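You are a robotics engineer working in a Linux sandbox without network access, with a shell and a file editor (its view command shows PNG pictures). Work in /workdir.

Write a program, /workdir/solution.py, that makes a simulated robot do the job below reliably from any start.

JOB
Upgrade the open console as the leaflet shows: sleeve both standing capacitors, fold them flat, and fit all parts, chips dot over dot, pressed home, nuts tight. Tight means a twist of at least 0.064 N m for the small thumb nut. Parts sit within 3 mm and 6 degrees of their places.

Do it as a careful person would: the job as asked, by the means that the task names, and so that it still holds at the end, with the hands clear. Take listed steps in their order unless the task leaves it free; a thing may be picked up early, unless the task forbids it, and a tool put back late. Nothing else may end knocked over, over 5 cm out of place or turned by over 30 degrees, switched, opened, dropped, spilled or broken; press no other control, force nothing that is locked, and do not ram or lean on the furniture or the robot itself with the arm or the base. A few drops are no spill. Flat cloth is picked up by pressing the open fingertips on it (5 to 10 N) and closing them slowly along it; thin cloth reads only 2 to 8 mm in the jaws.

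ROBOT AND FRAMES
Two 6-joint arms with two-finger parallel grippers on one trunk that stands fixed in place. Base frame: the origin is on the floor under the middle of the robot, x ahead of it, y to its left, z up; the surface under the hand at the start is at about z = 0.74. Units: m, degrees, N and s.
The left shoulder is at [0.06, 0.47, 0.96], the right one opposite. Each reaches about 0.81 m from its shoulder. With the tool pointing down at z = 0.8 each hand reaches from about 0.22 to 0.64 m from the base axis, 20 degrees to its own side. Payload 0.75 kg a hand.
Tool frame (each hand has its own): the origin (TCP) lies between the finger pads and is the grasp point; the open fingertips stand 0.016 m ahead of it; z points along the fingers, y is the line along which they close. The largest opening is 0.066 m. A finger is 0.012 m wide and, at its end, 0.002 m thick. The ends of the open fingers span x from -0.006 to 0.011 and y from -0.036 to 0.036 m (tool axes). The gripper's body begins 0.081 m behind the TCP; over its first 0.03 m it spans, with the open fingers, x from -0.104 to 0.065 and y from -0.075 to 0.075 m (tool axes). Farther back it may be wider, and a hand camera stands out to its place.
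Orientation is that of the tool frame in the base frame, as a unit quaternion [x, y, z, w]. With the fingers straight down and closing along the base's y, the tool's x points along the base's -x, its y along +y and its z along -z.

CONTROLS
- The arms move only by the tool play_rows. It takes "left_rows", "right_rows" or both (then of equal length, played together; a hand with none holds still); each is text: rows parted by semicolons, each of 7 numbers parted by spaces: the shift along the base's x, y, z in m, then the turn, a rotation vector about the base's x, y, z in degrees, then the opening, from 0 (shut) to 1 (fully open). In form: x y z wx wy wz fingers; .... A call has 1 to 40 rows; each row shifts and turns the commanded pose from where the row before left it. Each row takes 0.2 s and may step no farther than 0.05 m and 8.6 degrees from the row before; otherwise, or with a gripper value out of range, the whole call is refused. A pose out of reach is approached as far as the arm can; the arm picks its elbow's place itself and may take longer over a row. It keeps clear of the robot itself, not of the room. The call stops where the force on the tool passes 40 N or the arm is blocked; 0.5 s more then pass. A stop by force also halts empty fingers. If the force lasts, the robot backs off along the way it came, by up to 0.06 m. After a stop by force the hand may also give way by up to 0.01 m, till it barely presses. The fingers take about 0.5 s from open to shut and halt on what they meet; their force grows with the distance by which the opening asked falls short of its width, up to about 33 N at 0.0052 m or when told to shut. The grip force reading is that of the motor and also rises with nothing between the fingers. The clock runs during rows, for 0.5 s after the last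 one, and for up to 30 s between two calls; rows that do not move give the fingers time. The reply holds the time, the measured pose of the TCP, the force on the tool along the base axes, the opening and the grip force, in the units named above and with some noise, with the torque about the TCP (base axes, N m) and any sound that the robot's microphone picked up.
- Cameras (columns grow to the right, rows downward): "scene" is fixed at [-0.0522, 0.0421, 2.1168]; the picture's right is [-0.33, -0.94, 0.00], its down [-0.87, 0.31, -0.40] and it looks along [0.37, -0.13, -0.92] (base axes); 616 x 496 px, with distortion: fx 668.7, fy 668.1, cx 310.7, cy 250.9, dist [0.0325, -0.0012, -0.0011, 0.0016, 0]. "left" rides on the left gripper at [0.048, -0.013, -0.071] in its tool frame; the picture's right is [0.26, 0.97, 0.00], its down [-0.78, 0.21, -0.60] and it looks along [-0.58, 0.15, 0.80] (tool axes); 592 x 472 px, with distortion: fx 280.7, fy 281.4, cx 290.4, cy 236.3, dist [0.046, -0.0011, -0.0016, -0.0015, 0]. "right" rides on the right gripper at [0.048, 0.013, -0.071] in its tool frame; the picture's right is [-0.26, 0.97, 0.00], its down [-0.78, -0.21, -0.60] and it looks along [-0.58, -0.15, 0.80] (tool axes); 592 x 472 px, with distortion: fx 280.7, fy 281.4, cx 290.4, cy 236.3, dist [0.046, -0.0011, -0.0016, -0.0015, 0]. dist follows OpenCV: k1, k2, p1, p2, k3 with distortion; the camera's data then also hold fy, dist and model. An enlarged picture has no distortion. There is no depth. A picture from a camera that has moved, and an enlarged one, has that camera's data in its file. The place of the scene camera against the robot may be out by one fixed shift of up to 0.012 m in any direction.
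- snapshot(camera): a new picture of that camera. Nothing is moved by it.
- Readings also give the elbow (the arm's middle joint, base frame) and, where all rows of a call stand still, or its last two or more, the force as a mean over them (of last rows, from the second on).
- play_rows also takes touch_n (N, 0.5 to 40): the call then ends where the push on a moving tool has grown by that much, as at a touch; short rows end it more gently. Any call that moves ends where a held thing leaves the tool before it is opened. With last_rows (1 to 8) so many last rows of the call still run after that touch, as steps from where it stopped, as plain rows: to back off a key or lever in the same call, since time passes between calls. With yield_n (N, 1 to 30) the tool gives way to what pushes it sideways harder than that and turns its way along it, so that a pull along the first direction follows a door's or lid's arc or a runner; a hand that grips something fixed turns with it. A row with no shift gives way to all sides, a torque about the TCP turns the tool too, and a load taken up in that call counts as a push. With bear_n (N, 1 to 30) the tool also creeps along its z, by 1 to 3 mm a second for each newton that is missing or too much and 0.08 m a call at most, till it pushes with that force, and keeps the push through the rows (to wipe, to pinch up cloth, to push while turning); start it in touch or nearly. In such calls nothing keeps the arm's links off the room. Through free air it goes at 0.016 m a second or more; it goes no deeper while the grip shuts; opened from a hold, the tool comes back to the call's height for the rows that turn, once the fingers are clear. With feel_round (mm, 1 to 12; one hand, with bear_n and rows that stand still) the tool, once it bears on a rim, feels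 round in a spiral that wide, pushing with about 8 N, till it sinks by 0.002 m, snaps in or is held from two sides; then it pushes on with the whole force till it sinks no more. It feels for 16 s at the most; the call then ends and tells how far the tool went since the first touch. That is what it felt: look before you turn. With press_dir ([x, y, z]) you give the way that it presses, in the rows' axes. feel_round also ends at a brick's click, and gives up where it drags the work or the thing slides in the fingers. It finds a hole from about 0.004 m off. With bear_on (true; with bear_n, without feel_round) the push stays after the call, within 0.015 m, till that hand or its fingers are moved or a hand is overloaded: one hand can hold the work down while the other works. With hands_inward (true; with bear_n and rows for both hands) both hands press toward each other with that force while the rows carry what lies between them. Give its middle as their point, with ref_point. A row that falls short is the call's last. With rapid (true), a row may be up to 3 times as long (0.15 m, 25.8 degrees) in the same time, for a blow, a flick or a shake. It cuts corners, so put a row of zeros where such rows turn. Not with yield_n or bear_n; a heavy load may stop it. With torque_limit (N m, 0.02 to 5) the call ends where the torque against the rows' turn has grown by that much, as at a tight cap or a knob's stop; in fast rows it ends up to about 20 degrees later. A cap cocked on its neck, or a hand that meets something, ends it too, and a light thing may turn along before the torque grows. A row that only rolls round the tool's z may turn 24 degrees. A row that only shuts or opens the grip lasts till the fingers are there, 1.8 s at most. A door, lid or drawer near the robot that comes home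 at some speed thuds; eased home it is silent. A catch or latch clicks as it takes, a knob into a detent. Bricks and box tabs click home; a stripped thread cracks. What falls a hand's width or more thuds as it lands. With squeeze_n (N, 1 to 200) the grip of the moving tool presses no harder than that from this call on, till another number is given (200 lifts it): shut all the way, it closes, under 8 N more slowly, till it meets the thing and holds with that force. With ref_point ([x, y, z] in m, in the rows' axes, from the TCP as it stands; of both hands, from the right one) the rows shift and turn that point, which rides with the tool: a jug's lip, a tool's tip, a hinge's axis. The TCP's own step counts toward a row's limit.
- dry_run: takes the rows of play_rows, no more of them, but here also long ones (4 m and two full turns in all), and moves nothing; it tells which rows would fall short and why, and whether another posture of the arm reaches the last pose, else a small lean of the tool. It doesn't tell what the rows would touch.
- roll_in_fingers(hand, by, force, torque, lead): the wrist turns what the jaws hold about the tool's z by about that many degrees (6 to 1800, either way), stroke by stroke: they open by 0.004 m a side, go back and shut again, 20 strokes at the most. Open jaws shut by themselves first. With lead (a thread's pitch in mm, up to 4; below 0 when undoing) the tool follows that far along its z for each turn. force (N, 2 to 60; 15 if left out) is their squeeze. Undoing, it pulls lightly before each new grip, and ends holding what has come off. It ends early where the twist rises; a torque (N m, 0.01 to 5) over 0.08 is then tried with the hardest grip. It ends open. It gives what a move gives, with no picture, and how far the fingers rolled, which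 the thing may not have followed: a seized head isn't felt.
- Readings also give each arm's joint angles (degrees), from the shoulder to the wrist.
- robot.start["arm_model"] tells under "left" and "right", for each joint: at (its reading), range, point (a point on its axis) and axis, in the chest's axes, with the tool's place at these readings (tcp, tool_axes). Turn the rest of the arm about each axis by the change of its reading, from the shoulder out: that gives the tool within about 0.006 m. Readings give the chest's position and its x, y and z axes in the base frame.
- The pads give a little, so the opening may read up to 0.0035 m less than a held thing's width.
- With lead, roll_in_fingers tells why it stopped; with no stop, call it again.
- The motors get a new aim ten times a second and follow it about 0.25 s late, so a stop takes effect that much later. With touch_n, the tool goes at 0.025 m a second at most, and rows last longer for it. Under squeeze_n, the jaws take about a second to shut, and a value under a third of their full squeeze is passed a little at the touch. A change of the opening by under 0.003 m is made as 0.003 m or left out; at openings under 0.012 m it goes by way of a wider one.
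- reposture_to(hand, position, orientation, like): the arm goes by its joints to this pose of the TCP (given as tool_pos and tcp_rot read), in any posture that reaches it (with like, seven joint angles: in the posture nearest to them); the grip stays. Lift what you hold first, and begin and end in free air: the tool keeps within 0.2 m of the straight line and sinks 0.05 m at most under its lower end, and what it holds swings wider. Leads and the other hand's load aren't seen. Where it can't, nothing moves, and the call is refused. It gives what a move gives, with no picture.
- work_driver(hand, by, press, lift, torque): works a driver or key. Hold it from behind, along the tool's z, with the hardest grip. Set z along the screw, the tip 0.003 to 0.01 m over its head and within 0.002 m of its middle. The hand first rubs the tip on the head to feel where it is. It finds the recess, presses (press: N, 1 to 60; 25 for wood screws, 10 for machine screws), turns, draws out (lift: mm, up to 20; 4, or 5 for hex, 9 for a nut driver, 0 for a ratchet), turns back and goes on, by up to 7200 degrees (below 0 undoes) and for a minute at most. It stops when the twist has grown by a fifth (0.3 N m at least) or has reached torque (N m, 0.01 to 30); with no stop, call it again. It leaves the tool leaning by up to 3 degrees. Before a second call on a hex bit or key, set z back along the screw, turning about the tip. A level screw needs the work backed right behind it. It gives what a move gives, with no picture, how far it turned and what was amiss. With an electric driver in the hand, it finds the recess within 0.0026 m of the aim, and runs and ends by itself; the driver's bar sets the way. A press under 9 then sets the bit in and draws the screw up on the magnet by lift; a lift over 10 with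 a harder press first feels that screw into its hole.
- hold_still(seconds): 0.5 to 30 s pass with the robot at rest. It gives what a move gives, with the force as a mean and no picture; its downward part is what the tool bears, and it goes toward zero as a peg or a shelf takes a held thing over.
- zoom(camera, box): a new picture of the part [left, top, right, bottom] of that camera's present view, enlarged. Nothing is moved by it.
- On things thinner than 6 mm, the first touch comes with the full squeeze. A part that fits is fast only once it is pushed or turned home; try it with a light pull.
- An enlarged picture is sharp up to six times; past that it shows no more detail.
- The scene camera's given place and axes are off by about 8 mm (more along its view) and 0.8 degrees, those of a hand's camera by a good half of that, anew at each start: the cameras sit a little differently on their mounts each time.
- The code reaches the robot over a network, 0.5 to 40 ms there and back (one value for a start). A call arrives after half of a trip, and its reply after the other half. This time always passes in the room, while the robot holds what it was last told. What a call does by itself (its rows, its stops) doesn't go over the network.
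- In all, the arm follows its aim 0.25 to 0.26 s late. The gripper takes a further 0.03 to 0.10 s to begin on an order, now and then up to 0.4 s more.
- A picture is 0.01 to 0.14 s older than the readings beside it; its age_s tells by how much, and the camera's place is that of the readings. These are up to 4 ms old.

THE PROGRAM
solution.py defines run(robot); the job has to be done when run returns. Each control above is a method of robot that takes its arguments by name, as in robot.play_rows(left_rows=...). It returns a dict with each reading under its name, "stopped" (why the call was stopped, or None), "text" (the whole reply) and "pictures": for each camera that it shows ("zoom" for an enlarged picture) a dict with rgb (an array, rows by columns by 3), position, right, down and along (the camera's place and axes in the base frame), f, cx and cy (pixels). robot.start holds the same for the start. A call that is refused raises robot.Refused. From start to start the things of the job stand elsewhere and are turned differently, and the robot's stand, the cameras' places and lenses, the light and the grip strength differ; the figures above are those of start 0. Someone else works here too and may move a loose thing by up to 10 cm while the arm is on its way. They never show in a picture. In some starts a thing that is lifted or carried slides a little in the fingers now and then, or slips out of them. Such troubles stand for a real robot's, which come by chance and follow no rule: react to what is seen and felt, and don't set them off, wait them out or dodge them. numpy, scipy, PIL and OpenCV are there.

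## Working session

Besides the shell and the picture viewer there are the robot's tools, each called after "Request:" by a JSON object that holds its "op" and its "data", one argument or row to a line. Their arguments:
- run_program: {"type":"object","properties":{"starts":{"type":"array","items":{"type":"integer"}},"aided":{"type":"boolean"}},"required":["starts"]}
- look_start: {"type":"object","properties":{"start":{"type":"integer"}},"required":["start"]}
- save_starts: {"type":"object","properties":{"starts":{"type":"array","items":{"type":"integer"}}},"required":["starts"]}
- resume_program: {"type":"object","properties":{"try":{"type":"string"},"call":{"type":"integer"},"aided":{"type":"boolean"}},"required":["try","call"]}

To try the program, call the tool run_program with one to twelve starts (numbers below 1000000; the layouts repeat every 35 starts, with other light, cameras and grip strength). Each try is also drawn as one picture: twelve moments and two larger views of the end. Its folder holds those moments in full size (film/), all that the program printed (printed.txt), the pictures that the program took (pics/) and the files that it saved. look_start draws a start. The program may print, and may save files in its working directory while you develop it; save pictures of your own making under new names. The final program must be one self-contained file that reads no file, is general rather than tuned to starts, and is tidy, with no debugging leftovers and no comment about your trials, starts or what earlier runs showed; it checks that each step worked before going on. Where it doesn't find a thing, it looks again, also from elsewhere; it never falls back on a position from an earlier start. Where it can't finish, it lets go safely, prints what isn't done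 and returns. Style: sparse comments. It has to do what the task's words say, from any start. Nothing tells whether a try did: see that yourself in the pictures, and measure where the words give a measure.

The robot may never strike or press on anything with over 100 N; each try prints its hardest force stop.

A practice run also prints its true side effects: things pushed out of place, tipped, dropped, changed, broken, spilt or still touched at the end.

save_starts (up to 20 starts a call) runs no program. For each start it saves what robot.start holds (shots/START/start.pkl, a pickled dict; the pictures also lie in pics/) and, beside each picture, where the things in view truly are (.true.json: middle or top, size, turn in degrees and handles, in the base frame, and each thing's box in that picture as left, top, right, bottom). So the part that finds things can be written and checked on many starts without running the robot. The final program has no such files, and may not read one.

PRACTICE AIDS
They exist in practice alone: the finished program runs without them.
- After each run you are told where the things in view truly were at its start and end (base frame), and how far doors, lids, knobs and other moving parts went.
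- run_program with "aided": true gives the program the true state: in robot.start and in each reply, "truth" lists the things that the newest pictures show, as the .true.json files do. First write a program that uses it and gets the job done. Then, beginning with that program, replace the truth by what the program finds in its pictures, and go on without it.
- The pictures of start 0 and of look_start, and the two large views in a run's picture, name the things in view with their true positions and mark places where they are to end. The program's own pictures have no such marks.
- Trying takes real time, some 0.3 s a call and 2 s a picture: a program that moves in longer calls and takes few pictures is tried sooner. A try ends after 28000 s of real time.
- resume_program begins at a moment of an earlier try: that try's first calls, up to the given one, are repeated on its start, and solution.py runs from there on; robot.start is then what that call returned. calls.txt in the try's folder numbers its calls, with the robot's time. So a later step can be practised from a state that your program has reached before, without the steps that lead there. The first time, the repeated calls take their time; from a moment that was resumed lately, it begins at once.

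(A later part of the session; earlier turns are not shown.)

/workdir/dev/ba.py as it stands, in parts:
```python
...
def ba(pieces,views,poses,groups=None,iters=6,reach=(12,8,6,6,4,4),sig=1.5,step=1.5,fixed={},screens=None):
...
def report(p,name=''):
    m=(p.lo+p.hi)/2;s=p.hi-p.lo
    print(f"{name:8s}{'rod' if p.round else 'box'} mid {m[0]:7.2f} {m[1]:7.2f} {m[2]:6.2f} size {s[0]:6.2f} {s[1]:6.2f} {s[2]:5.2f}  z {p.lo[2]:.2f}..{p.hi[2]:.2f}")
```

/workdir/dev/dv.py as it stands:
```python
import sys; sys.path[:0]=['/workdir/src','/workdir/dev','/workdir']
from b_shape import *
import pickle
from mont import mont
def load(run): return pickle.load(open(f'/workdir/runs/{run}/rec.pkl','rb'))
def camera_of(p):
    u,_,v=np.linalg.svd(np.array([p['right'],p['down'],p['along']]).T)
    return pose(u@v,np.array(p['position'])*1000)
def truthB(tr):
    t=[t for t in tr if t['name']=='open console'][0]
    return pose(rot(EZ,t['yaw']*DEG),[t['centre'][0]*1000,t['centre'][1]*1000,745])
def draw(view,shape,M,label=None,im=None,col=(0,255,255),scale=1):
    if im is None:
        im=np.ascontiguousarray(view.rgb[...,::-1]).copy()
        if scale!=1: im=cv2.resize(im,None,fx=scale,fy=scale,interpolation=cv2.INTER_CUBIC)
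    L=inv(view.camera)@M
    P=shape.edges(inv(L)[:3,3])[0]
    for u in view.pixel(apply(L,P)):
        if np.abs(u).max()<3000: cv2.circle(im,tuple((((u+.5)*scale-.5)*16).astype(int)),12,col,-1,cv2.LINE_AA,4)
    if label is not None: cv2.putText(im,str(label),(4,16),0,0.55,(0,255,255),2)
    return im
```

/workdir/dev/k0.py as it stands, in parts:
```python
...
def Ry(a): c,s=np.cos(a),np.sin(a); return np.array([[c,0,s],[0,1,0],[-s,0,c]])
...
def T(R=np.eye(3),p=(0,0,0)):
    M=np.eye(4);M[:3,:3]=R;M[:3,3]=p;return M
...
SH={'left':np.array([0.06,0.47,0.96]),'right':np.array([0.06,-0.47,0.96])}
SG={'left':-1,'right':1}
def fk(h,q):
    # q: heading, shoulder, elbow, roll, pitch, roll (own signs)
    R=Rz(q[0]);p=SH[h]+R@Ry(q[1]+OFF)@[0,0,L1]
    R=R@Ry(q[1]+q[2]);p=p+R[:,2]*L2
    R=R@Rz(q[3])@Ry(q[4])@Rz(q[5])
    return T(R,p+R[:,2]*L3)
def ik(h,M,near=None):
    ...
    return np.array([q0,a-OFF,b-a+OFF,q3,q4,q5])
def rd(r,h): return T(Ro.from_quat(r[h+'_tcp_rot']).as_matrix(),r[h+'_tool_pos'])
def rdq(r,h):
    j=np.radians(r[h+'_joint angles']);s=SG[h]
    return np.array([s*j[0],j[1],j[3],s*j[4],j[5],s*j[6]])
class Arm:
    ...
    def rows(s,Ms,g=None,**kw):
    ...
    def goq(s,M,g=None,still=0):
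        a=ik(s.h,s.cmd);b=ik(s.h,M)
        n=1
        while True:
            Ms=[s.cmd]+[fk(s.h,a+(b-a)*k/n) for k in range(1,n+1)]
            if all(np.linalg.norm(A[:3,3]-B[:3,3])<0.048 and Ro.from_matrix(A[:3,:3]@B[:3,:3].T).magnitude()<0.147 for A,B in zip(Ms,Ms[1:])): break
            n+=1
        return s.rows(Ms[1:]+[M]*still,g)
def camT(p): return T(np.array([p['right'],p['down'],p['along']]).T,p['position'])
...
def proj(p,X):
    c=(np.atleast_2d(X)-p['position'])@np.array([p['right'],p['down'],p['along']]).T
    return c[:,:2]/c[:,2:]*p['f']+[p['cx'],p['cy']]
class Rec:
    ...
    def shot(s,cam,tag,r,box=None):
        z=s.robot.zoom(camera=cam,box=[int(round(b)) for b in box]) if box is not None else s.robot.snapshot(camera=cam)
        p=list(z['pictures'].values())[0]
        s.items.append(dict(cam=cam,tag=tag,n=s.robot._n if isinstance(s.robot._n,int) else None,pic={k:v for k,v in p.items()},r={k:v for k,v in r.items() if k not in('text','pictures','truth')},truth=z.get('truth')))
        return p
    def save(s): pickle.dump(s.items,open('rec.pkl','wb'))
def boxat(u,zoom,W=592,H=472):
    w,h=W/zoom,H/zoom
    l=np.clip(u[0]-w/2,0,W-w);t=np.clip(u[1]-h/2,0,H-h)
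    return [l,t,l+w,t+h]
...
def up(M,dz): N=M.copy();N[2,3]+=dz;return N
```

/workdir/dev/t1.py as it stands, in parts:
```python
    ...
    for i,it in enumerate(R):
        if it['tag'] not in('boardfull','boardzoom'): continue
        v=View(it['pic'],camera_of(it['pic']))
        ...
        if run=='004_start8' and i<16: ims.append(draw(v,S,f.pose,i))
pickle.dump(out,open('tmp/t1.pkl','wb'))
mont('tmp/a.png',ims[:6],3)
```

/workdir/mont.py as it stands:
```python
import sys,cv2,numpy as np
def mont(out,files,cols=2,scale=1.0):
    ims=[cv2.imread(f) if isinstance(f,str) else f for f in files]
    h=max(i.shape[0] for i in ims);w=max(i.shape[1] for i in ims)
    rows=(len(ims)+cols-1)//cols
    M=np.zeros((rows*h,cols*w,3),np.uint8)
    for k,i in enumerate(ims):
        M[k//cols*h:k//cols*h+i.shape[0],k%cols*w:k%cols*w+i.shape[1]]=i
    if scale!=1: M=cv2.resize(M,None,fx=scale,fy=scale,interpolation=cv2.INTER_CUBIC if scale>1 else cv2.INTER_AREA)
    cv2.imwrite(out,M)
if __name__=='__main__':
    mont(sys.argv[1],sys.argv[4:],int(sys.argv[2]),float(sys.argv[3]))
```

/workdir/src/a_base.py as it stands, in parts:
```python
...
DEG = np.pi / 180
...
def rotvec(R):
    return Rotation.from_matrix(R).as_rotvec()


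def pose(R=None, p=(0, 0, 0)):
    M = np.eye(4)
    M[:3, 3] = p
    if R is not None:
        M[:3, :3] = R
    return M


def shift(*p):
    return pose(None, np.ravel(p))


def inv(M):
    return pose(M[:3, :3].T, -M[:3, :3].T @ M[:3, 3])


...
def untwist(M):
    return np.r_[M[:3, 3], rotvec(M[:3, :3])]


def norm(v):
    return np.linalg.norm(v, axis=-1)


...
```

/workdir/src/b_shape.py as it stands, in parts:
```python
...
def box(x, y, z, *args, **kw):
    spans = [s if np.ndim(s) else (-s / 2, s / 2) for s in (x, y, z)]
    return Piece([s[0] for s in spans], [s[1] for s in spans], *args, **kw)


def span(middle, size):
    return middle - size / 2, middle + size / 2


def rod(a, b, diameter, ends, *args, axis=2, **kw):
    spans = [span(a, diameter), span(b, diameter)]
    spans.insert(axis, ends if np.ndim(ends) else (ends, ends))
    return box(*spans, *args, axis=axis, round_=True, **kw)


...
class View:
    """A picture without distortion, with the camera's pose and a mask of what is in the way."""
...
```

View /workdir/tmp/a.png

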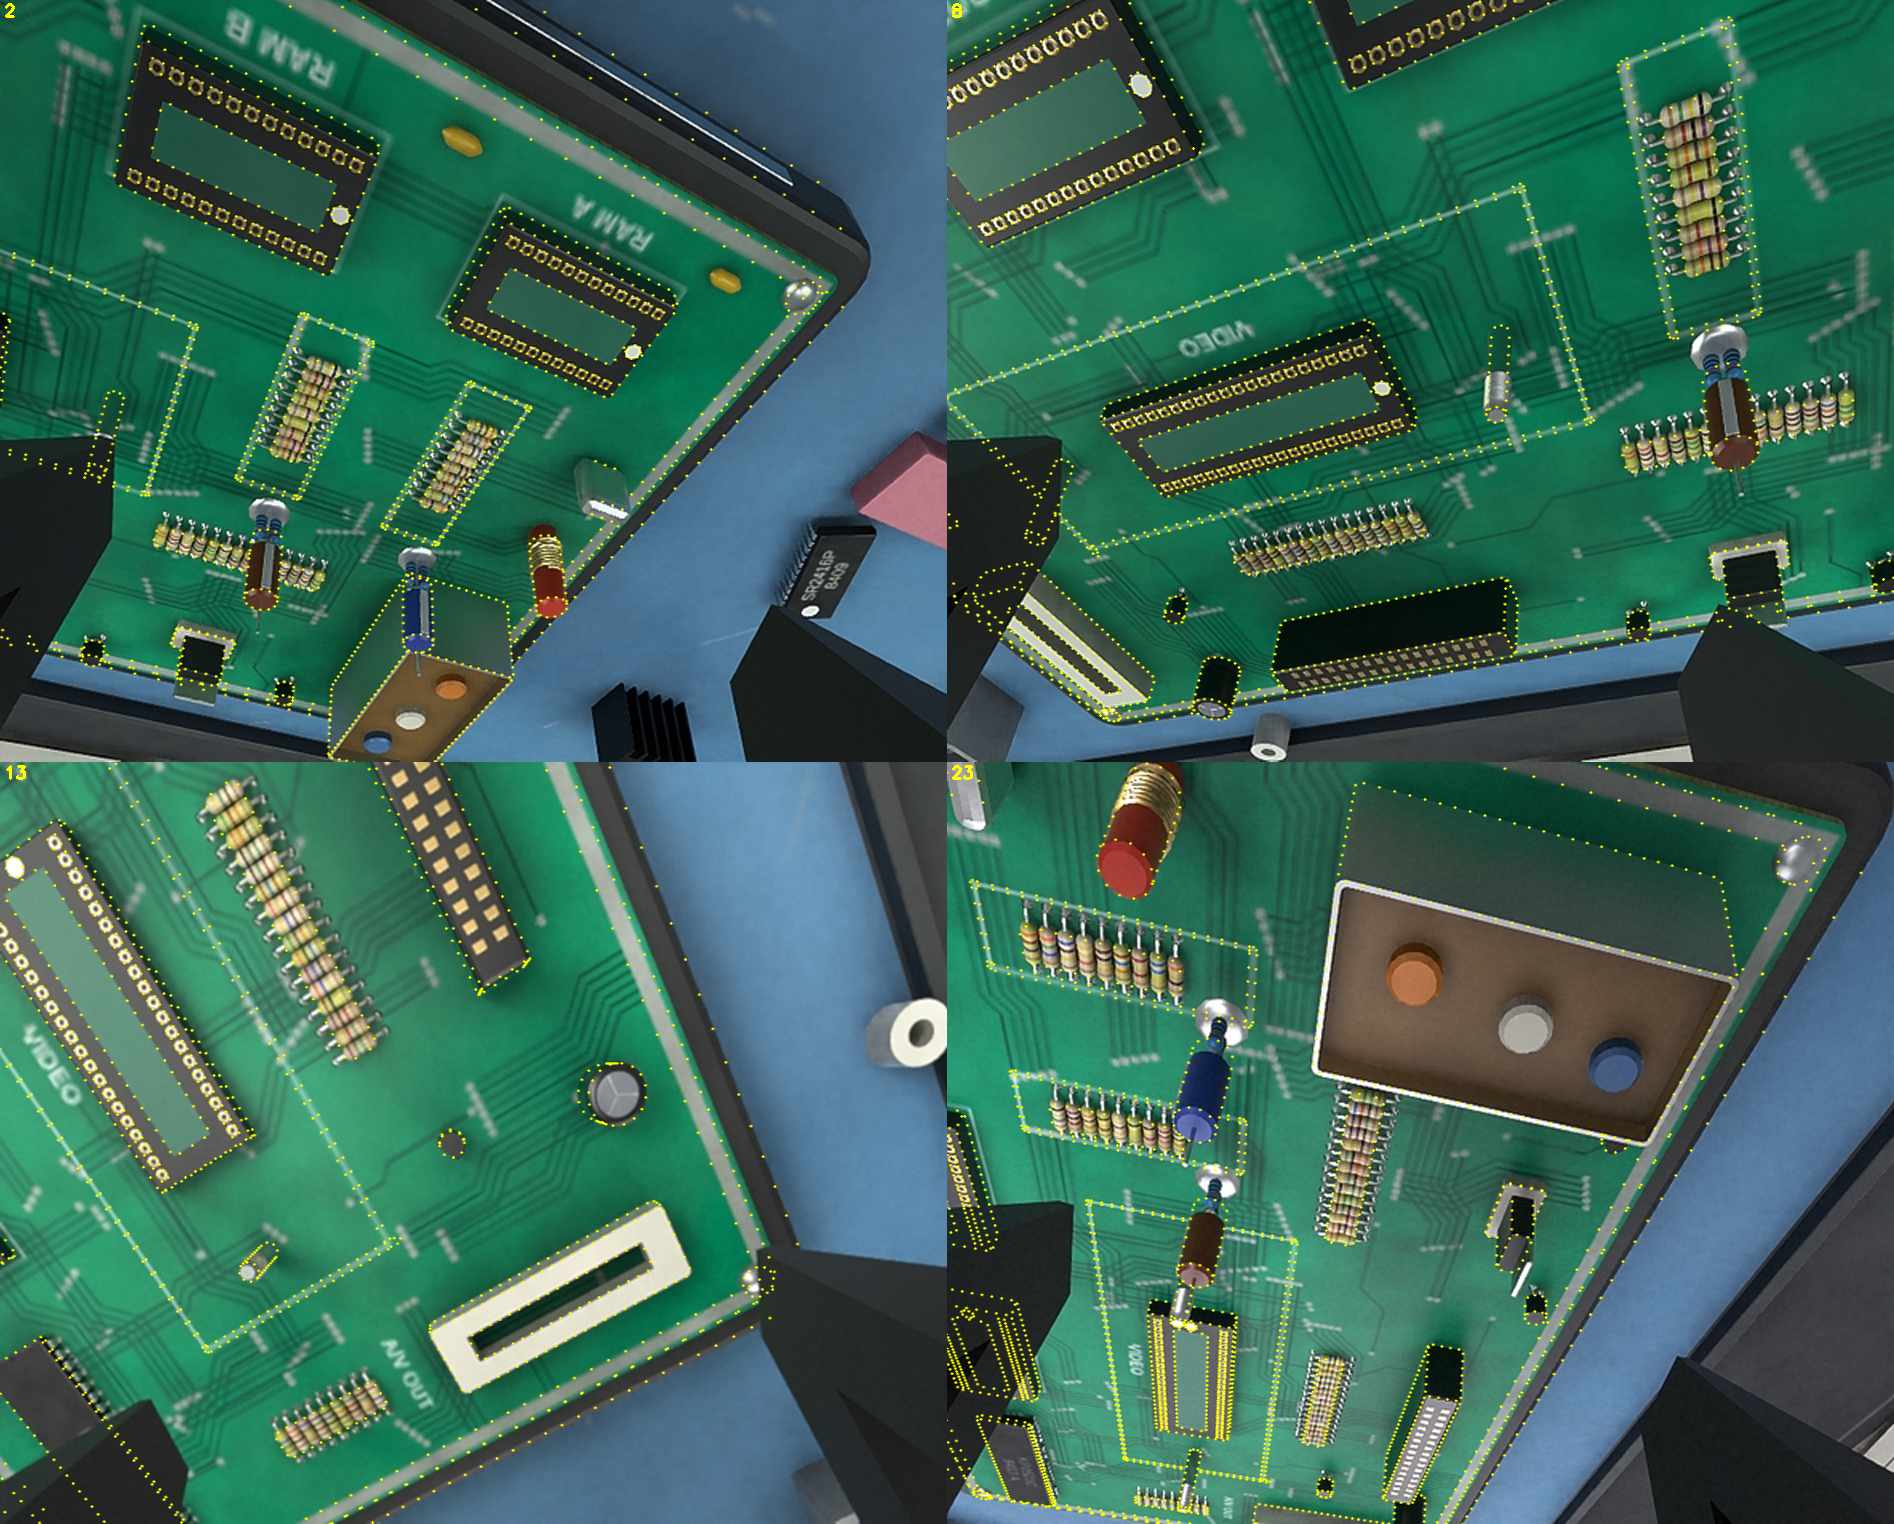

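```bash
cd /workdir; cat > dev/board0.py <<'E'
import sys; sys.path[:0]=['/workdir/src','/workdir/dev']
from b_shape import *
PCB=20
def socket(x,y,n,L,top=24.5):
    ps=[box(span(x,L),span(y,20),(PCB,top),-1,corner=.5), box(span(x,L-8),span(y,8),(top,top),1), rod(x-L/2+1.9,y,2.6,top,1)]
    ps+=[rod(x+(i-(n-1)/2)*2.54,y+s*7.62,1.9,top,1) for i in range(n) for s in(-1,1)]
    return ps
def outline(x,y,w=0.9):
    return [box(span(a,w),y,(PCB,PCB),1) for a in x]+[box(x,span(a,w),(PCB,PCB),1) for a in y]
names={}
def board():
    ps=[]
    def add(name,p):
        names[name]=len(ps); ps.extend(p if isinstance(p,list) else [p])
    add('case',box(262,172,(2,PCB-1.6),-1,corner=8))
    add('pcb',box(250,160,(PCB,PCB),1,corner=4))
    add('ramA',socket(-84,-56,12,33));add('ramB',socket(-30,-56,12,33));add('boot',socket(28,-56,14,38));add('video',socket(25,-4,20,53))
    add('cpu',box(span(88,53),span(-57.3,14),(PCB+1,PCB+4.4),-1))
    add('av',[box(span(104,14),span(40,48),(PCB,27.4),1,corner=.5),box(span(104,5.3),span(40,36.3),(27.4,27.4),-1)])
    add('conn',box(span(24,56),span(56,8.6),(PCB,35),-1,corner=.5))
    add('mod',[box(span(-102,26.4),span(42,50.4),(PCB,41.6),0,corner=1),box(span(-102,25),span(42,49),(41.6,41.6),-1,corner=1)])
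    add('trim',[rod(-102+a,42+b,7,40,1) for a,b in((-3,-15),(0,0),(3,14))])
    add('regfoot',box(span(-52,14),span(58,8),(PCB,22.6),1));add('reg',box(span(-52,10),span(58,4.2),(22.6,33),-1))
    add('tab',box(span(-52,10),span(59.6,1.2),(33,39),1))
    add('studs',[rod(x,-4,3.6,(PCB,38.8),0) for x in(-20,70)])
    add('caps',[rod(x,2,6,(37,52),0) for x in(-84,-52)])
    add('leads',[rod(x,2,.8,(52,59),0) for x in(-84,-52)])
    add('pads',[rod(x,2,8,21,1) for x in(-84,-52)])
    add('ecap',rod(76,64,10,(PCB,33.4),-1))
    add('coil',rod(-110,-8,6.4,(PCB,41),0))
    add('xtal',box(span(-111,11),span(-28.8,4),(PCB,32),0,corner=2))
    add('screws',[rod(a*121,b*76,5.8,PCB+1,1) for a in(-1,1) for b in(-1,1)])
    add('silk',outline((-30,80),(-25.2,17)));add('silkc1',outline((-90.4,-77.6),(-35.4,5)));add('silkc2',outline((-58.3,-45.7),(-35.4,5)))
    add('silkA',outline((-102,-66),(-67.5,-44.5),.7));add('silkB',outline((-48,-12),(-67.5,-44.5),.7));add('silkC',outline((7.5,48.5),(-67.5,-44.5),.7))
    add('trans',[rod(x,y,4.6,(22.4,27),-1) for x,y in((-76,68),(-28,70),(70,36))])
    add('band',[box(span(a*122.8,3),150,(PCB,PCB),1) for a in(-1,1)]+[box(240,span(a*77.6,3),(PCB,PCB),1) for a in(-1,1)])
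    add('res',[box(span(-52.3,37),span(26,6),(22,22),1),box(span(28.2,42.7),span(30,6),(22,22),1),box(span(104,6),span(-11.3,23.5),(22,22),1),box(span(-84,6),span(-17.4,23.5),(22,22),1),box(span(-52,6),span(-17.4,23.5),(22,22),1)])
    add('gold',[box(span(24+(i-7.5)*3,1.6),span(56+s*1.8,1.8),(35,35),1) for i in range(16) for s in(-1,1)])
    add('yellow',[box(span(x,6),span(-72,2.4),(23,23),1,corner=.8) for x in(-106,-57,-2,54)])
    return ps
E
cat > dev/t2.py <<'E'
from ba import *
import board0
ps=board0.board();N=board0.names
out=pickle.load(open('tmp/t1.pkl','rb'));Rs={r:load(r) for r in {o[0] for o in out}}
views=[];poses=[];keys=[]
for run,i,M,s in out:
    it=Rs[run][i];v=View(it['pic'],camera_of(it['pic']))
    d=cv2.GaussianBlur(v.rgb,(0,0),2).max(2)<45
    n,lab,st,_=cv2.connectedComponentsWithStats(cv2.morphologyEx(d.astype('u1'),cv2.MORPH_OPEN,np.ones((9,9))))
    for j in range(1,n):
        if st[j,1]+st[j,3]>470 and st[j,4]>3000: v.blocked|=cv2.dilate((lab==j).astype('u1'),np.ones((15,15)))
    if it['tag']=='boardzoom': views.append(v);poses.append(M@shift(0,0,-2));keys.append((run,i))
groups=[]
for k,n in(('ramA',12),('ramB',12),('boot',14),('video',20)):
    groups+=[list(range(N[k]+3,N[k]+3+n)),list(range(N[k]+3+n,N[k]+3+2*n))]
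groups+=[list(range(N['gold'],N['gold']+16)),list(range(N['gold']+16,N['gold']+32))]
fixed={N[k]+1:[0,1] for k in('ramA','ramB','boot','video','av')};fixed[N['silk']+2]=[2];fixed[N['caps']]=[0,1]
g=ba(ps,views,poses,groups,fixed=fixed,step=2.0,iters=8,reach=(10,8,8,6,6,4,4,4))
inv_={v:k for k,v in N.items()}
for j,p in enumerate(ps):
    if any(j in gg[1:] for gg in groups): continue
    report(p,inv_.get(j,''))
pickle.dump((ps,keys,poses),open('tmp/board_ps.pkl','wb'))
E
python3 dev/t2.py | sed 's/  */ /g;s/mid //'
```

```text
it 0 score 0.718 0.5
it 1 score 0.717 0.51
it 2 score 0.716 0.5
it 3 score 0.715 0.5
it 4 score 0.726 0.52
it 5 score 0.724 0.52
it 6 score 0.755 0.55
it 7 score 0.766 0.56
case box -0.15 -0.09 9.79 size 260.66 171.43 14.87 z 2.35..17.22
pcb box 0.45 -0.00 19.92 size 248.89 158.25 0.00 z 19.92..19.92
ramA box -83.85 -56.00 21.87 size 33.16 20.03 4.50 z 19.62..24.12
 box -84.00 -56.00 24.31 size 25.03 7.93 0.00 z 24.31..24.31
 rod -98.51 -56.03 24.29 size 2.67 2.67 0.00 z 24.29..24.29
 rod -98.00 -63.67 24.24 size 1.81 1.81 0.00 z 24.24..24.24
 rod -82.72 -63.65 24.23 size 1.84 1.84 0.00 z 24.23..24.23
ramB box -29.91 -56.02 21.87 size 33.01 20.06 4.65 z 19.55..24.20
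 box -30.00 -56.00 24.47 size 25.04 7.98 0.00 z 24.47..24.47
 rod -44.50 -56.01 24.36 size 2.65 2.65 0.00 z 24.36..24.36
 rod -43.97 -63.60 24.36 size 1.89 1.89 0.00 z 24.36..24.36
 rod -28.73 -63.60 24.39 size 1.88 1.88 0.00 z 24.39..24.39
boot box 27.98 -55.89 21.89 size 38.02 20.18 4.53 z 19.63..24.15
 box 28.00 -56.00 24.53 size 30.13 7.96 0.00 z 24.53..24.53
 rod 10.98 -55.98 24.48 size 2.71 2.71 0.00 z 24.48..24.48
 rod 11.51 -63.61 24.39 size 1.87 1.87 0.00 z 24.39..24.39
 rod 29.31 -63.61 24.44 size 1.87 1.87 0.00 z 24.44..24.44
video box 24.97 -4.00 22.16 size 52.99 19.92 4.08 z 20.12..24.20
 box 25.00 -4.00 24.42 size 45.35 7.98 0.00 z 24.42..24.42
 rod 0.38 -3.98 24.36 size 2.69 2.69 0.00 z 24.36..24.36
 rod 0.91 -11.63 24.33 size 1.90 1.90 0.00 z 24.33..24.33
 rod 26.30 -11.61 24.39 size 1.92 1.92 0.00 z 24.39..24.39
cpu box 88.09 -57.27 23.55 size 52.68 14.03 1.58 z 22.76..24.34
av box 104.02 40.05 23.67 size 14.03 48.04 7.20 z 20.07..27.27
 box 104.00 40.00 27.24 size 5.39 36.36 0.00 z 27.24..27.24
conn box 23.98 56.03 27.49 size 55.48 8.62 14.74 z 20.12..34.86
mod box -101.98 41.90 30.37 size 26.62 50.54 22.25 z 19.24..41.49
 box -102.05 41.96 41.77 size 25.65 49.77 0.00 z 41.77..41.77
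trim rod -105.00 27.00 40.00 size 7.00 7.00 0.00 z 40.00..40.00
 rod -102.00 42.00 40.00 size 7.00 7.00 0.00 z 40.00..40.00
 rod -99.00 56.00 40.00 size 7.00 7.00 0.00 z 40.00..40.00
regfoot box -51.91 58.00 22.54 size 14.20 8.19 0.20 z 22.44..22.64
reg box -52.02 57.99 27.78 size 9.80 4.17 9.67 z 22.95..32.61
tab box -51.86 59.66 35.62 size 9.95 0.66 5.66 z 32.79..38.45
studs rod -20.07 -3.98 29.06 size 2.98 2.98 19.47 z 19.32..38.79
 rod 69.98 -3.95 28.91 size 3.50 3.50 18.90 z 19.46..38.36
caps rod -84.00 2.00 45.58 size 6.05 6.05 12.33 z 39.41..51.74
 rod -52.08 2.04 45.72 size 6.05 6.05 12.09 z 39.68..51.77
leads rod -84.14 2.11 55.90 size 0.20 0.20 7.01 z 52.39..59.40
 rod -52.13 2.12 56.05 size 0.20 0.20 6.94 z 52.58..59.53
pads rod -84.06 2.46 23.01 size 7.08 7.08 0.00 z 23.01..23.01
 rod -52.53 2.25 23.06 size 6.73 6.73 0.00 z 23.06..23.06
ecap rod 75.98 63.99 26.92 size 9.60 9.60 12.60 z 20.62..33.22
coil rod -110.09 -8.02 30.88 size 6.47 6.47 20.37 z 20.70..41.07
xtal box -111.00 -28.70 26.47 size 11.00 3.62 11.97 z 20.49..32.46
screws rod -121.08 -75.64 19.84 size 7.04 7.04 0.00 z 19.84..19.84
 rod -120.78 76.46 20.32 size 6.89 6.89 0.00 z 20.32..20.32
 rod 121.31 -76.83 20.54 size 6.26 6.26 0.00 z 20.54..20.54
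 rod 120.15 76.06 20.74 size 5.98 5.98 0.00 z 20.74..20.74
silk box -29.73 -4.16 19.88 size 0.67 42.96 0.00 z 19.88..19.88
 box 80.04 -4.10 20.13 size 1.18 43.06 0.00 z 20.13..20.13
 box 25.18 -25.27 20.00 size 110.51 0.73 0.00 z 20.00..20.00
 box 25.12 16.99 19.97 size 110.70 1.12 0.00 z 19.97..19.97
silkc1 box -90.33 -15.14 19.85 size 0.59 41.04 0.00 z 19.85..19.85
 box -77.53 -15.20 19.81 size 1.04 41.04 0.00 z 19.81..19.81
 box -83.90 -35.33 19.81 size 13.47 0.62 0.00 z 19.81..19.81
 box -83.91 4.97 19.80 size 13.56 1.13 0.00 z 19.80..19.80
silkc2 box -58.16 -15.17 19.90 size 0.82 41.00 0.00 z 19.90..19.90
 box -45.57 -15.18 19.86 size 1.16 40.76 0.00 z 19.86..19.86
 box -51.78 -35.28 19.93 size 13.24 0.71 0.00 z 19.93..19.93
 box -51.80 4.94 19.85 size 13.36 1.15 0.00 z 19.85..19.85
silkA box -101.78 -56.06 19.66 size 0.87 23.26 0.00 z 19.66..19.66
 box -66.42 -56.04 20.25 size 0.79 23.35 0.00 z 20.25..20.25
 box -84.09 -67.18 19.61 size 36.25 1.17 0.00 z 19.61..19.61
 box -84.13 -44.88 20.02 size 36.25 0.84 0.00 z 20.02..20.02
silkB box -47.56 -56.04 19.90 size 1.34 23.34 0.00 z 19.90..19.90
 box -12.28 -56.05 20.21 size 1.11 23.34 0.00 z 20.21..20.21
 box -29.93 -67.14 19.79 size 36.26 1.22 0.00 z 19.79..19.79
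 box -29.96 -44.84 20.14 size 36.16 0.80 0.00 z 20.14..20.14
silkC box 7.80 -56.04 20.13 size 1.17 23.29 0.00 z 20.13..20.13
 box 48.23 -55.96 20.31 size 1.10 23.41 0.00 z 20.31..20.31
 box 27.94 -67.16 20.01 size 41.28 1.23 0.00 z 20.01..20.01
 box 28.03 -44.79 20.27 size 41.35 0.73 0.00 z 20.27..20.27
trans rod -76.14 68.24 24.32 size 4.60 4.60 4.31 z 22.17..26.48
 rod -28.13 70.26 24.52 size 4.50 4.50 4.54 z 22.25..26.78
 rod 69.84 36.23 24.62 size 4.37 4.37 4.45 z 22.40..26.85
band box -122.55 0.83 19.78 size 2.85 147.97 0.00 z 19.78..19.78
 box 122.99 -0.16 20.13 size 3.65 151.64 0.00 z 20.13..20.13
 box 0.15 -77.63 20.07 size 237.33 2.89 0.00 z 20.07..20.07
 box 0.14 77.57 19.98 size 237.98 2.99 0.00 z 19.98..19.98
res box -52.29 25.92 21.90 size 37.08 5.79 0.00 z 21.90..21.90
 box 28.34 29.91 22.00 size 42.78 5.82 0.00 z 22.00..22.00
 box 104.14 -11.27 21.96 size 5.96 23.70 0.00 z 21.96..21.96
 box -83.93 -17.35 21.60 size 5.70 23.51 0.00 z 21.60..21.60
 box -51.90 -17.35 21.68 size 5.74 23.61 0.00 z 21.68..21.68
gold box 1.55 54.21 34.87 size 1.55 2.06 0.00 z 34.87..34.87
 box 25.51 54.20 34.89 size 1.52 2.02 0.00 z 34.89..34.89
yellow box -105.94 -72.10 21.69 size 5.97 2.33 0.00 z 21.69..21.69
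 box -56.98 -72.12 21.56 size 6.07 2.28 0.00 z 21.56..21.56
 box -1.97 -72.11 21.86 size 6.11 2.33 0.00 z 21.86..21.86
 box 54.08 -72.10 21.88 size 6.10 2.34 0.00 z 21.88..21.88
```

```bash
cd /workdir; cat > src/c_models.py <<'E'
from b_shape import *


# ---------------------------------------------------------------- the console
# Console frame: origin under its middle, x along it towards the A/V socket, y towards the cartridge slot.

PCB, SOCKET_TOP = 20.0, 24.4
CAPACITORS, CAP_PIVOT, CAP_TOP = ((-84, 2), (-52, 2)), 28.0, 52.0
STUDS, STUD_TOP = ((-20, -4), (70, -4)), 38.8


def socket(x, y, pins, length, foot, top):
    rings = [rod(x + (i - (pins - 1) / 2) * 2.54, y + s * 7.62, 1.9, top, 1, 'gold', weight=0.6)
             for i in range(pins) for s in (-1, 1)]
    return [box(span(x, length), span(y, 20), (foot, top - 0.1), -1, 'black', corner=0.5),
            box(span(x, length - 8), span(y, 8), (top, top), 1, 'green'),
            rod(x - length / 2 + 2, y, 2.7, top, 1, 'white')] + rings


def outline(xs, ys, width=0.9):
    return ([box(span(x, width), ys, (PCB, PCB), 1, weight=0.5) for x in xs]
            + [box(xs, span(y, width), (PCB, PCB), 1, weight=0.5) for y in ys])


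def console_pieces():
    pieces = [box(261, 171.5, (2, 17.5), -1, corner=8, weight=0.3),
              box(249, 158.5, (PCB, PCB), 1, corner=4, weight=0.4)]
    for x, y, pins, length in ((-84, -56, 12, 33), (-30, -56, 12, 33), (28, -56, 14, 38), (25, -4, 20, 53)):
        pieces += socket(x, y, pins, length, PCB, SOCKET_TOP)
    pieces += [box(span(88, 52.7), span(-57.3, 14), (22.6, 24.3), -1, weight=0.5),
               box(span(104, 14), span(40, 48), (PCB, 27.1), 1, corner=0.5),
               box(span(104, 5.4), span(40, 36.4), (27.1, 27.1), -1),
               box(span(24, 55.6), span(56, 8.7), (PCB, 34.8), -1, corner=0.5),
               box(span(-102, 26.6), span(42, 50.6), (PCB, 41.7), 0, corner=1, weight=0.6),
               box(span(-102, 25.4), span(42, 49.5), (41.8, 41.8), -1, corner=1, weight=0.6),
               box(span(-52, 14.2), span(58, 8.2), (22.6, 22.6), 1),
               box(span(-52, 9.9), span(58, 4.2), (22.8, 32.7), -1),
               box(span(-52, 10), span(59.6, 1), (32.7, 38.5), 0, weight=0.3),
               rod(76, 64, 9.7, (PCB, 33.2), -1), rod(-110, -8, 6.5, (PCB, 41.2)),
               box(span(-111, 11), span(-28.7, 3.8), (PCB, 32.5), corner=2, weight=0.3)]
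    pieces += [rod(x, y, 3.5, (PCB, STUD_TOP), weight=0.4) for x, y in STUDS]
    pieces += [rod(x, y, 4.5, (22.3, 26.7), -1) for x, y in ((-76.1, 68.2), (-28.1, 70.2), (69.9, 36.2))]
    pieces += [box(span(24 + (i - 7.5) * 3, 1.55), span(56 + s * 1.8, 2), (34.9, 34.9), 1, weight=0.6)
               for i in range(16) for s in (-1, 1)]
    pieces += [box(span(x, 6), span(-72.1, 2.3), (21.8, 21.8), 1, corner=0.8) for x in (-106, -57, -2, 54)]
    pieces += [box(span(x, w), span(y, h), (21.9, 21.9), 1, weight=0.6) for x, y, w, h in (
        (-52.3, 25.9, 37, 5.8), (28.3, 29.9, 42.8, 5.8), (104.1, -11.3, 5.9, 23.6),
        (-84, -17.3, 5.8, 23.6), (-52, -17.3, 5.8, 23.6))]
    pieces += outline((-29.8, 80), (-25.25, 17)) + outline((-90.4, -77.6), (-35.3, 5))
    pieces += outline((-58.2, -45.6), (-35.3, 5))
    pieces += [box(span(x, w), 150, (PCB, PCB), 1, weight=0.5) for x, w in ((-122.6, 2.9), (123, 3.6))]
    pieces += [box(238, span(y, 2.9), (PCB, PCB), 1, weight=0.5) for y in (-77.6, 77.6)]
    return pieces
E
cat > dev/t3.py <<'E'
from dv import *
import k0
ps,keys,poses=pickle.load(open('tmp/board_ps.pkl','rb'))
Rs={r:load(r) for r in {k[0] for k in keys}}
def m(M): N=M.copy();N[:3,3]/=1000;return N
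for (run,i),M in zip(keys,poses):
    it=Rs[run][i];h=it['cam'];B=truthB(Rs[run][0]['truth'])
    C=camera_of(it['pic']);Ct=B@inv(M)@C
    Tr=k0.rd(it['r'],h);Tr[:3,3]*=1000
    Tt=Ct@inv(C)@Tr
    q=k0.ik(h,m(Tr));qt=k0.ik(h,m(Tt))
    print(run[4:],h[0],'dp',(Tt[:3,3]-Tr[:3,3]).round(1),'dw',(rotvec(Tt[:3,:3]@Tr[:3,:3].T)/DEG).round(1),'tool',(untwist(inv(Tr)@Tt)[3:]/DEG).round(1),'q',(q/DEG).round(0),'dq',((qt-q)/DEG).round(1) if qt is not None else None)
E
python3 dev/t3.py | sed 's/  */ /g'
```

```text
start8 l dp [-0.1 3.1 -1.4] dw [-3. 1.3 -0.3] tool [1.7 2.8 0.5] q [-45. 45. 60. -16. 74. -73.] dq [ 1.3 -1. 2.9 -3.5 -2.1 3.3]
start8 l dp [ 1.1 6.9 -3.9] dw [-1.4 3. -0.6] tool [0.9 3.2 0.7] q [-66. 50. 52. 24. 82. -82.] dq [ 1.5 -1.8 3.3 -3.1 -2.4 2. ]
start8 l dp [-2.7 4.2 -2.5] dw [-2.5 0.9 -0.4] tool [-0.5 2.7 0.1] q [ -45. 46. 59. -6. 65. -121.] dq [ 1. -1.7 4. -3.2 -3.1 2.8]
start8 l dp [-2.2 -4.2 3.2] dw [-2.8 0.8 -0.9] tool [-1.1 -2.5 1.3] q [-37. 62. 30. -25. 90. 102.] dq [ 0.4 -0.6 1.4 -2.7 -1. 2. ]
start8 l dp [-2.4 3.5 -1.7] dw [-2.4 1.3 -0.6] tool [-0.8 2.7 0.3] q [ -50. 54. 46. -9. 71. -125.] dq [ 0.9 -2. 4.7 -3.2 -3.2 2.8]
start8 l dp [ 5. 2.5 -2. ] dw [-1.3 2.1 -0.3] tool [ 2.2 0.9 -0.6] q [-60. 44. 66. 15. 51. -31.] dq [ 1.5 0.1 0. -3.7 -0.7 3.2]
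start8 r dp [-3.4 1. 1. ] dw [-0.1 0.4 -0.9] tool [-0.1 0.4 0.9] q [40. 39. 71. 10. 79. 43.] dq [ 0.2 -0.3 0.4 0.4 0.1 1. ]
start8 r dp [-1.8 -1.9 -0.5] dw [-0.3 0.7 -0.7] tool [-0.3 0.3 0.9] q [ 35. 21. 107. 32. 42. -75.] dq [-0.1 -0.2 0.3 -0.2 0.2 0.9]
start8 r dp [-0.7 3. 0.8] dw [ 0.1 -0.3 -0.9] tool [-0.5 0.1 0.9] q [ 38. 30. 86. 5. 53. 139.] dq [ 0.5 -0. -0.1 -0.5 -0.3 1.6]
start8 r dp [ 0.2 -1. -1.1] dw [-0.6 0.2 -0.8] tool [-0.3 0.3 0.9] q [ 28. 44. 66. 27. 75. -131.] dq [ 0. 0.1 -0. -0.4 0. 1.1]
start8 r dp [-3.8 1.1 1. ] dw [ 0.2 0.3 -1. ] tool [-0.4 0.3 0.9] q [43. 57. 36. 11. 93. 51.] dq [ 0.2 -1.1 1.9 0.5 -1. 0.9]
start8 r dp [-0.3 -1.6 -1.1] dw [-0.5 0.4 -0.7] tool [-0.3 0.2 0.9] q [ 36. 48. 61. 27. 75. -104.] dq [-0. -0. 0.2 -0.2 0.1 0.9]
start15 l dp [-2.4 -0.8 5.5] dw [-2.5 1.7 3.2] tool [-1.1 2.3 -3.7] q [ -47. 40. 69. -6. 60. -136.] dq [ 0.6 -1.2 1.5 -2.8 -1.1 -1.6]
start15 l dp [5.8 1.5 6.1] dw [-2.5 1.5 3.5] tool [ 0.3 -2.1 -4.1] q [-46. 34. 83. -15. 44. 46.] dq [ 1.2 -0.6 0.4 -2.9 -0.7 -0.9]
start15 l dp [-2.6 0.1 5.5] dw [-2.6 1.4 2.6] tool [-0.3 2.6 -3. ] q [ -41. 57. 37. -7. 76. -119.] dq [ 0.6 -2.4 3.9 -2.6 -2.5 -1.5]
start15 l dp [6.1 0.9 7. ] dw [-2.5 1.4 3.2] tool [-0.2 -2.5 -3.5] q [-38. 49. 56. -20. 61. 66.] dq [ 1.1 -0.4 0. -2.7 -0.5 -1.3]
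start15 l dp [-2.2 -0.3 6.5] dw [-2.5 1.9 2.5] tool [-0.9 2.5 -3.1] q [ -47. 60. 32. -9. 75. -130.] dq [ 0.6 -2.4 3.9 -2.8 -2.3 -1.5]
start15 l dp [1.7 3.3 4.6] dw [-2.8 1.9 2.7] tool [ 2. -0. -3.8] q [-56. 52. 52. 12. 57. -24.] dq [ 1. -1.5 2. -2.6 -1.5 -1.5]
start15 r dp [ 3.2 -3.2 5.4] dw [ 3. 3.2 -4.8] tool [-3.7 3.4 4.1] q [37. 48. 54. 10. 88. 41.] dq [-2.2 -0. -0.3 4.6 0.8 1.9]
start15 r dp [ 7.9 -1.7 8.4] dw [ 4. 3.8 -6.1] tool [-1. -4.1 7. ] q [ 31. 28. 95. 30. 48. -75.] dq [-2.3 0. -0.4 5.6 1.2 1.5]
start15 r dp [ 0.7 -5.8 3.2] dw [ 3.3 3.6 -5.6] tool [3. 2. 6.5] q [ 35. 37. 75. 6. 57. 135.] dq [-2. -0.4 0.3 4.6 0.9 2.1]
start15 r dp [ 3.5 -0.6 10.8] dw [ 4. 4. -4.1] tool [ 3.1 -4.6 4.2] q [ 26. 55. 45. 25. 85. -128.] dq [-1.9 0.7 -1.7 5.4 2. 2.6]
start15 r dp [-0.9 -4.5 -1.1] dw [ 3.2 4.4 -4.2] tool [ 0.9 -5.5 4. ] q [ 53. 59. 33. -14. 89. -110.] dq [-2. -0.3 0.2 5.5 0.7 1.9]
start15 r dp [ 6.3 -9. 1.3] dw [ 3.9 3.8 -6.1] tool [-2.6 0.3 7.7] q [ 48. 33. 86. -10. 38. 2.] dq [-2.4 -0.5 0.3 5.8 0. 0.9]
start5 l dp [ 4.8 3.2 -0.7] dw [ 2. -0.1 -1.6] tool [-0.2 -1.9 1.7] q [ -47. 39. 69. -6. 60. -136.] dq [ 0.2 1.3 -2.5 1.4 2.7 1.1]
start5 l dp [-2.2 1. -2.3] dw [ 1.7 0. -2. ] tool [0.6 1.5 2. ] q [-46. 34. 83. -15. 44. 46.] dq [-0.3 0.5 -0.9 1.2 1.8 0.8]
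start5 l dp [ 4. 2.6 -0.7] dw [ 2. -0.1 -1.3] tool [-0.5 -1.8 1.5] q [ -41. 56. 37. -7. 76. -119.] dq [-0. 2.7 -5.5 1.5 4. 0.8]
start5 l dp [-2.3 1.9 -2.1] dw [ 1.8 0.2 -1.9] tool [1.1 1.6 1.7] q [-38. 50. 55. -20. 62. 66.] dq [-0.3 0.8 -1.5 1.3 2.3 0.6]
start5 l dp [ 4. 3.2 -1.5] dw [ 2.1 -0.3 -1.3] tool [-0.3 -2. 1.4] q [ -47. 60. 33. -9. 74. -130.] dq [ 0.1 3.3 -6.5 1.5 4.7 0.7]
start5 l dp [ 1.1 -0. -1.4] dw [ 2.1 -0.4 -1.1] tool [-1.4 0.8 1.8] q [-56. 51. 53. 12. 56. -24.] dq [-0.3 1.4 -2.6 1. 2.5 1.2]
start5 r dp [0.7 1.5 0.8] dw [-4. -2.4 0.8] tool [ 3.8 -2.8 0. ] q [37. 49. 53. 10. 88. 41.] dq [ 1.7 0.8 -2.1 -4.4 1.5 2. ]
start5 r dp [-3. -0.9 -2.2] dw [-3. -1. 2.3] tool [ 0.1 3. -2.5] q [ 31. 28. 96. 30. 48. -75.] dq [ 1.2 0.1 -0.6 -4.3 0.7 1.6]
start5 r dp [0. 4.8 2. ] dw [-3.9 -2.2 1.4] tool [-2.7 -3.2 -2.1] q [ 35. 37. 74. 6. 58. 135.] dq [ 2.1 0.7 -1.9 -5.4 1.6 2.8]
start5 r dp [ 1.3 -0.4 -4.4] dw [-4. -0.9 0.9] tool [-3.2 2.6 -0.2] q [ 26. 54. 45. 25. 85. -128.] dq [ 1.2 1.8 -3.7 -4. 2.3 1.9]
start5 r dp [3.1 3.5 5.3] dw [-2.6 -3.1 0.2] tool [-1.5 3.7 -0.2] q [ 53. 59. 34. -14. 88. -110.] dq [ 1.3 2.8 -5.8 -4. 3.4 0.3]
start5 r dp [-2.7 3.8 2. ] dw [-1.9 -2.4 2.1] tool [ 2. -0.3 -3.1] q [ 48. 33. 86. -10. 38. 2.] dq [ 1.3 -0.1 0.1 -4. 0.1 1.3]
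```

```bash
cd /workdir
cat > src/d_arm.py <<'E'
from c_models import *


# ---------------------------------------------------------------- kinematics
# Joint vector: heading, shoulder, elbow, forearm roll, wrist pitch, hand roll.

def spin(axis, a):
    R = np.zeros(np.shape(a) + (3, 3))
    j, k = (axis + 1) % 3, (axis + 2) % 3
    R[..., axis, axis] = 1
    R[..., j, j] = R[..., k, k] = np.cos(a)
    R[..., k, j], R[..., j, k] = np.sin(a), -np.sin(a)
    return R


class Chain:
    """The arm as its motors read it."""

    def __init__(self, start, side):
        model = start['arm_model'][side]
        at = np.array(model['point']) * 1000
        self.shoulder = at[1] + np.array(start['chest position']) * 1000
        self.upper, self.fore = norm(at[3] - at[1]), norm(at[5] - at[3])
        self.hand = norm(np.array(model['tcp']) * 1000 - at[5])
        self.sign = np.sign(model['axis'][0][2])
        outward = rot(EZ, self.sign * model['at'][0] * DEG) @ EX
        self.lean = np.arctan2((at[3] - at[1]) @ outward, (at[3] - at[1])[2]) - model['at'][1] * DEG

    def frames(self, q):
        """Tool pose, and each joint's axis and a point on it."""
        heading = spin(2, q[0])
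        elbow = self.shoulder + heading @ spin(1, q[1] + self.lean)[:, 2] * self.upper
        fore = heading @ spin(1, q[1] + q[2])
        wrist = elbow + fore[:, 2] * self.fore
        rolled = fore @ spin(2, q[3])
        R = rolled @ spin(1, q[4]) @ spin(2, q[5])
        axes = np.array([EZ, heading[:, 1], heading[:, 1], fore[:, 2], rolled[:, 1], R[:, 2]])
        points = np.array([self.shoulder, self.shoulder, elbow, wrist, wrist, wrist])
        return pose(R, wrist + R[:, 2] * self.hand), axes, points

    def tool(self, q):
        return self.frames(q)[0]

    def jacobian(self, q):
        M, axes, points = self.frames(q)
        return np.r_[np.cross(axes, M[:3, 3] - points).T, axes.T]

    def joints(self, M):
        """Joint angles for one tool pose or many; NaN where it is too far."""
        w = M[..., :3, 3] - self.hand * M[..., :3, 2] - self.shoulder
        r, d = norm(w[..., :2]), norm(w)
        c = (self.upper ** 2 + d * d - self.fore ** 2) / (2 * self.upper * d)
        a = np.arctan2(r, w[..., 2]) - np.arccos(np.where(np.abs(c) < 1, c, np.nan))
        b = np.arctan2(r - self.upper * np.sin(a), w[..., 2] - self.upper * np.cos(a))
        heading = np.arctan2(w[..., 1], w[..., 0])
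        W = np.swapaxes(spin(2, heading) @ spin(1, b), -1, -2) @ M[..., :3, :3]
        return np.stack([heading, a - self.lean, b - a + self.lean, np.arctan2(W[..., 1, 2], W[..., 0, 2]),
                         np.arccos(np.clip(W[..., 2, 2], -1, 1)), np.arctan2(W[..., 2, 1], -W[..., 2, 0])], -1)

    def read(self, reply, side):
        """Joint angles that agree best with all the readings of a reply."""
        angles = np.array(reply[side + '_joint angles'])[[0, 1, 3, 4, 5, 6]] * DEG
        q = angles * [self.sign, 1, 1, self.sign, 1, self.sign]
        M, axes, points = self.frames(q)
        R = Rotation.from_quat(reply[side + '_tcp_rot']).as_matrix()
        elbow = np.cross(axes, points[2] - points).T * (np.arange(6) < 2)
        J = np.r_[self.jacobian(q), elbow, np.eye(6)]
        miss = np.r_[np.array(reply[side + '_tool_pos']) * 1000 - M[:3, 3], rotvec(R @ M[:3, :3].T),
                     np.array(reply[side + '_elbow']) * 1000 - points[2], np.zeros(6)]
        w = 1 / np.repeat([0.08, 0.06 * DEG, 0.1, 0.05 * DEG], [3, 3, 3, 6])
        return q + np.linalg.lstsq(J * w[:, None], miss * w, rcond=None)[0]
E
cat > solution.py <<'E'
import sys; sys.path[:0]=['/workdir/dev','/workdir/src']
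from k0 import *
def run(robot):
    t0=time.time(); print('begin',time.strftime('%X'))
    A={h:Arm(robot,h) for h in SH}; rec=Rec(robot); rng=np.random.default_rng(int(t0*1000)%100000)
    TC={h:np.linalg.inv(rd(robot.start,h))@camT(robot.start['pictures'][h]) for h in SH}
    for h in SH:
        u,s,v=np.linalg.svd(TC[h][:3,:3]);TC[h][:3,:3]=u@v
    park={h:T(Ry(np.pi),[0.30,-SG[h]*0.47,1.0]) for h in SH}
    for h in SH: A[h].goq(park[h])
    truth=robot.snapshot(camera='scene')['truth']
    things=[t for t in truth if 'yaw' in t]
    B=np.array([t for t in things if t['name']=='open console'][0]['centre'])
    dyn=[]
    def aim(h,r,X,zoom):
        C=rd(r,h)@TC[h]
        return boxat(proj(dict(zip(('right','down','along'),C[:3,:3].T),position=C[:3,3],f=281,cx=290,cy=236),X)[0],zoom)
    def nearest(h,vs):
        q=ik(h,A[h].cmd)
        return min(vs,key=lambda v:np.abs((ik(h,v[0])-q)*[2,1,1,1,1,.3]).sum()+2*(1+v[1][2]))[0]
    for h in SH:
        a=A[h]
        for k in range(10):
            X=B+[rng.uniform(-.05,.05),-SG[h]*rng.uniform(-.02,.09),0]
            vs=views(h,TC[h],X,rng.uniform(.14,.26),rng,n=400,zmin=0.835,el=(40,88))
            if not vs: continue
            M=vs[0][0]
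            a.goq(up(a.cmd,0.02));a.goq(up(M,0.02)) if ik(h,up(M,0.02)) is not None else None
            r=a.goq(M,still=3)
            rec.shot(h,'cal',r,[0,0,592,472])
            if k%3==0:
                q0=ik(h,a.cmd);q=q0.copy()
                for j in range(7):
                    q=q0+np.radians(rng.normal(0,1,6)*[.6,1,1,2,1.2,1.5])*(1 if j%2==0 else .7)
                    before=(ik(h,a.cmd),a.r)
                    r=a.rows([fk(h,q)]*(1+j%2))
                    dyn.append((h,before[0],{k:v for k,v in before[1].items() if k not in('text','pictures','truth')},q,{k:v for k,v in r.items() if k not in('text','pictures','truth')},1+j%2))
                rec.shot(h,'cal2',r,[0,0,592,472])
        a.goq(up(a.cmd,0.03))
        for y in ((-0.06,-0.27,-0.46) if h=='right' else (0.12,0.3)):
            for x in ((0.33,0.46,0.6)):
                X=np.array([x,y,0.745])
                vs=views(h,TC[h],X,0.3,rng,n=500,zmin=0.86,el=(60,88),pix=(296,95))
                if not vs: print('noview',X);continue
                r=a.goq(nearest(h,vs),still=2)
                rec.shot(h,'survey',r,[130,0,462,200])
        for t in sorted(things,key=lambda t:abs(t['centre'][1])):
            X=np.array(t['centre'])
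            if t['name']=='open console' or (X[1]>-0.05)!=(h=='left'): continue
            big=max(t['size'])
            vs=views(h,TC[h],X,0.14,rng,n=600,zmin=0.805,el=(35,88),pix=(296,140))
            if len(vs)<2: continue
            for k,M in enumerate([nearest(h,vs),vs[0][0]]):
                a.goq(up(a.cmd,0.035))
                if ik(h,up(M,0.035)) is not None: a.goq(up(M,0.035))
                r=a.goq(M,still=2)
                rec.shot(h,t['name'],r,aim(h,r,X,2 if big>0.07 else 2.6 if big>0.04 else 3.3))
                rec.items[-1]['thing']=t
        a.goq(up(a.cmd,0.05));a.goq(T(Ry(np.pi)@Ry(0.35),[0.42,-SG[h]*0.52,0.88]))
        for g in (1,0.6,0.3):
            r=a.rows([a.cmd]*3,g); rec.shot(h,'fingers',r,[0,0,592,472]);rec.shot(h,'fingersz',r,[148,100,444,336])
        a.rows([a.cmd]*3,1)
        a.goq(park[h])
        rec.shot('scene','hand',a.r,boxat(proj(robot.start['pictures']['scene'],park[h][:3,3]+[0,0,.07])[0],3,616,496))
    rec.items[0]['start']={k:v for k,v in robot.start.items() if k not in('pictures',)}
    rec.items[0]['startcams']={h:{k:v for k,v in robot.start['pictures'][h].items() if k!='rgb'} for h in SH}
    rec.items[0]['things']=things
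    rec.save();pickle.dump(dyn,open('dyn.pkl','wb'))
    print('end',time.strftime('%X'),time.time()-t0,time.process_time())
E
```

```text
(no output)
```

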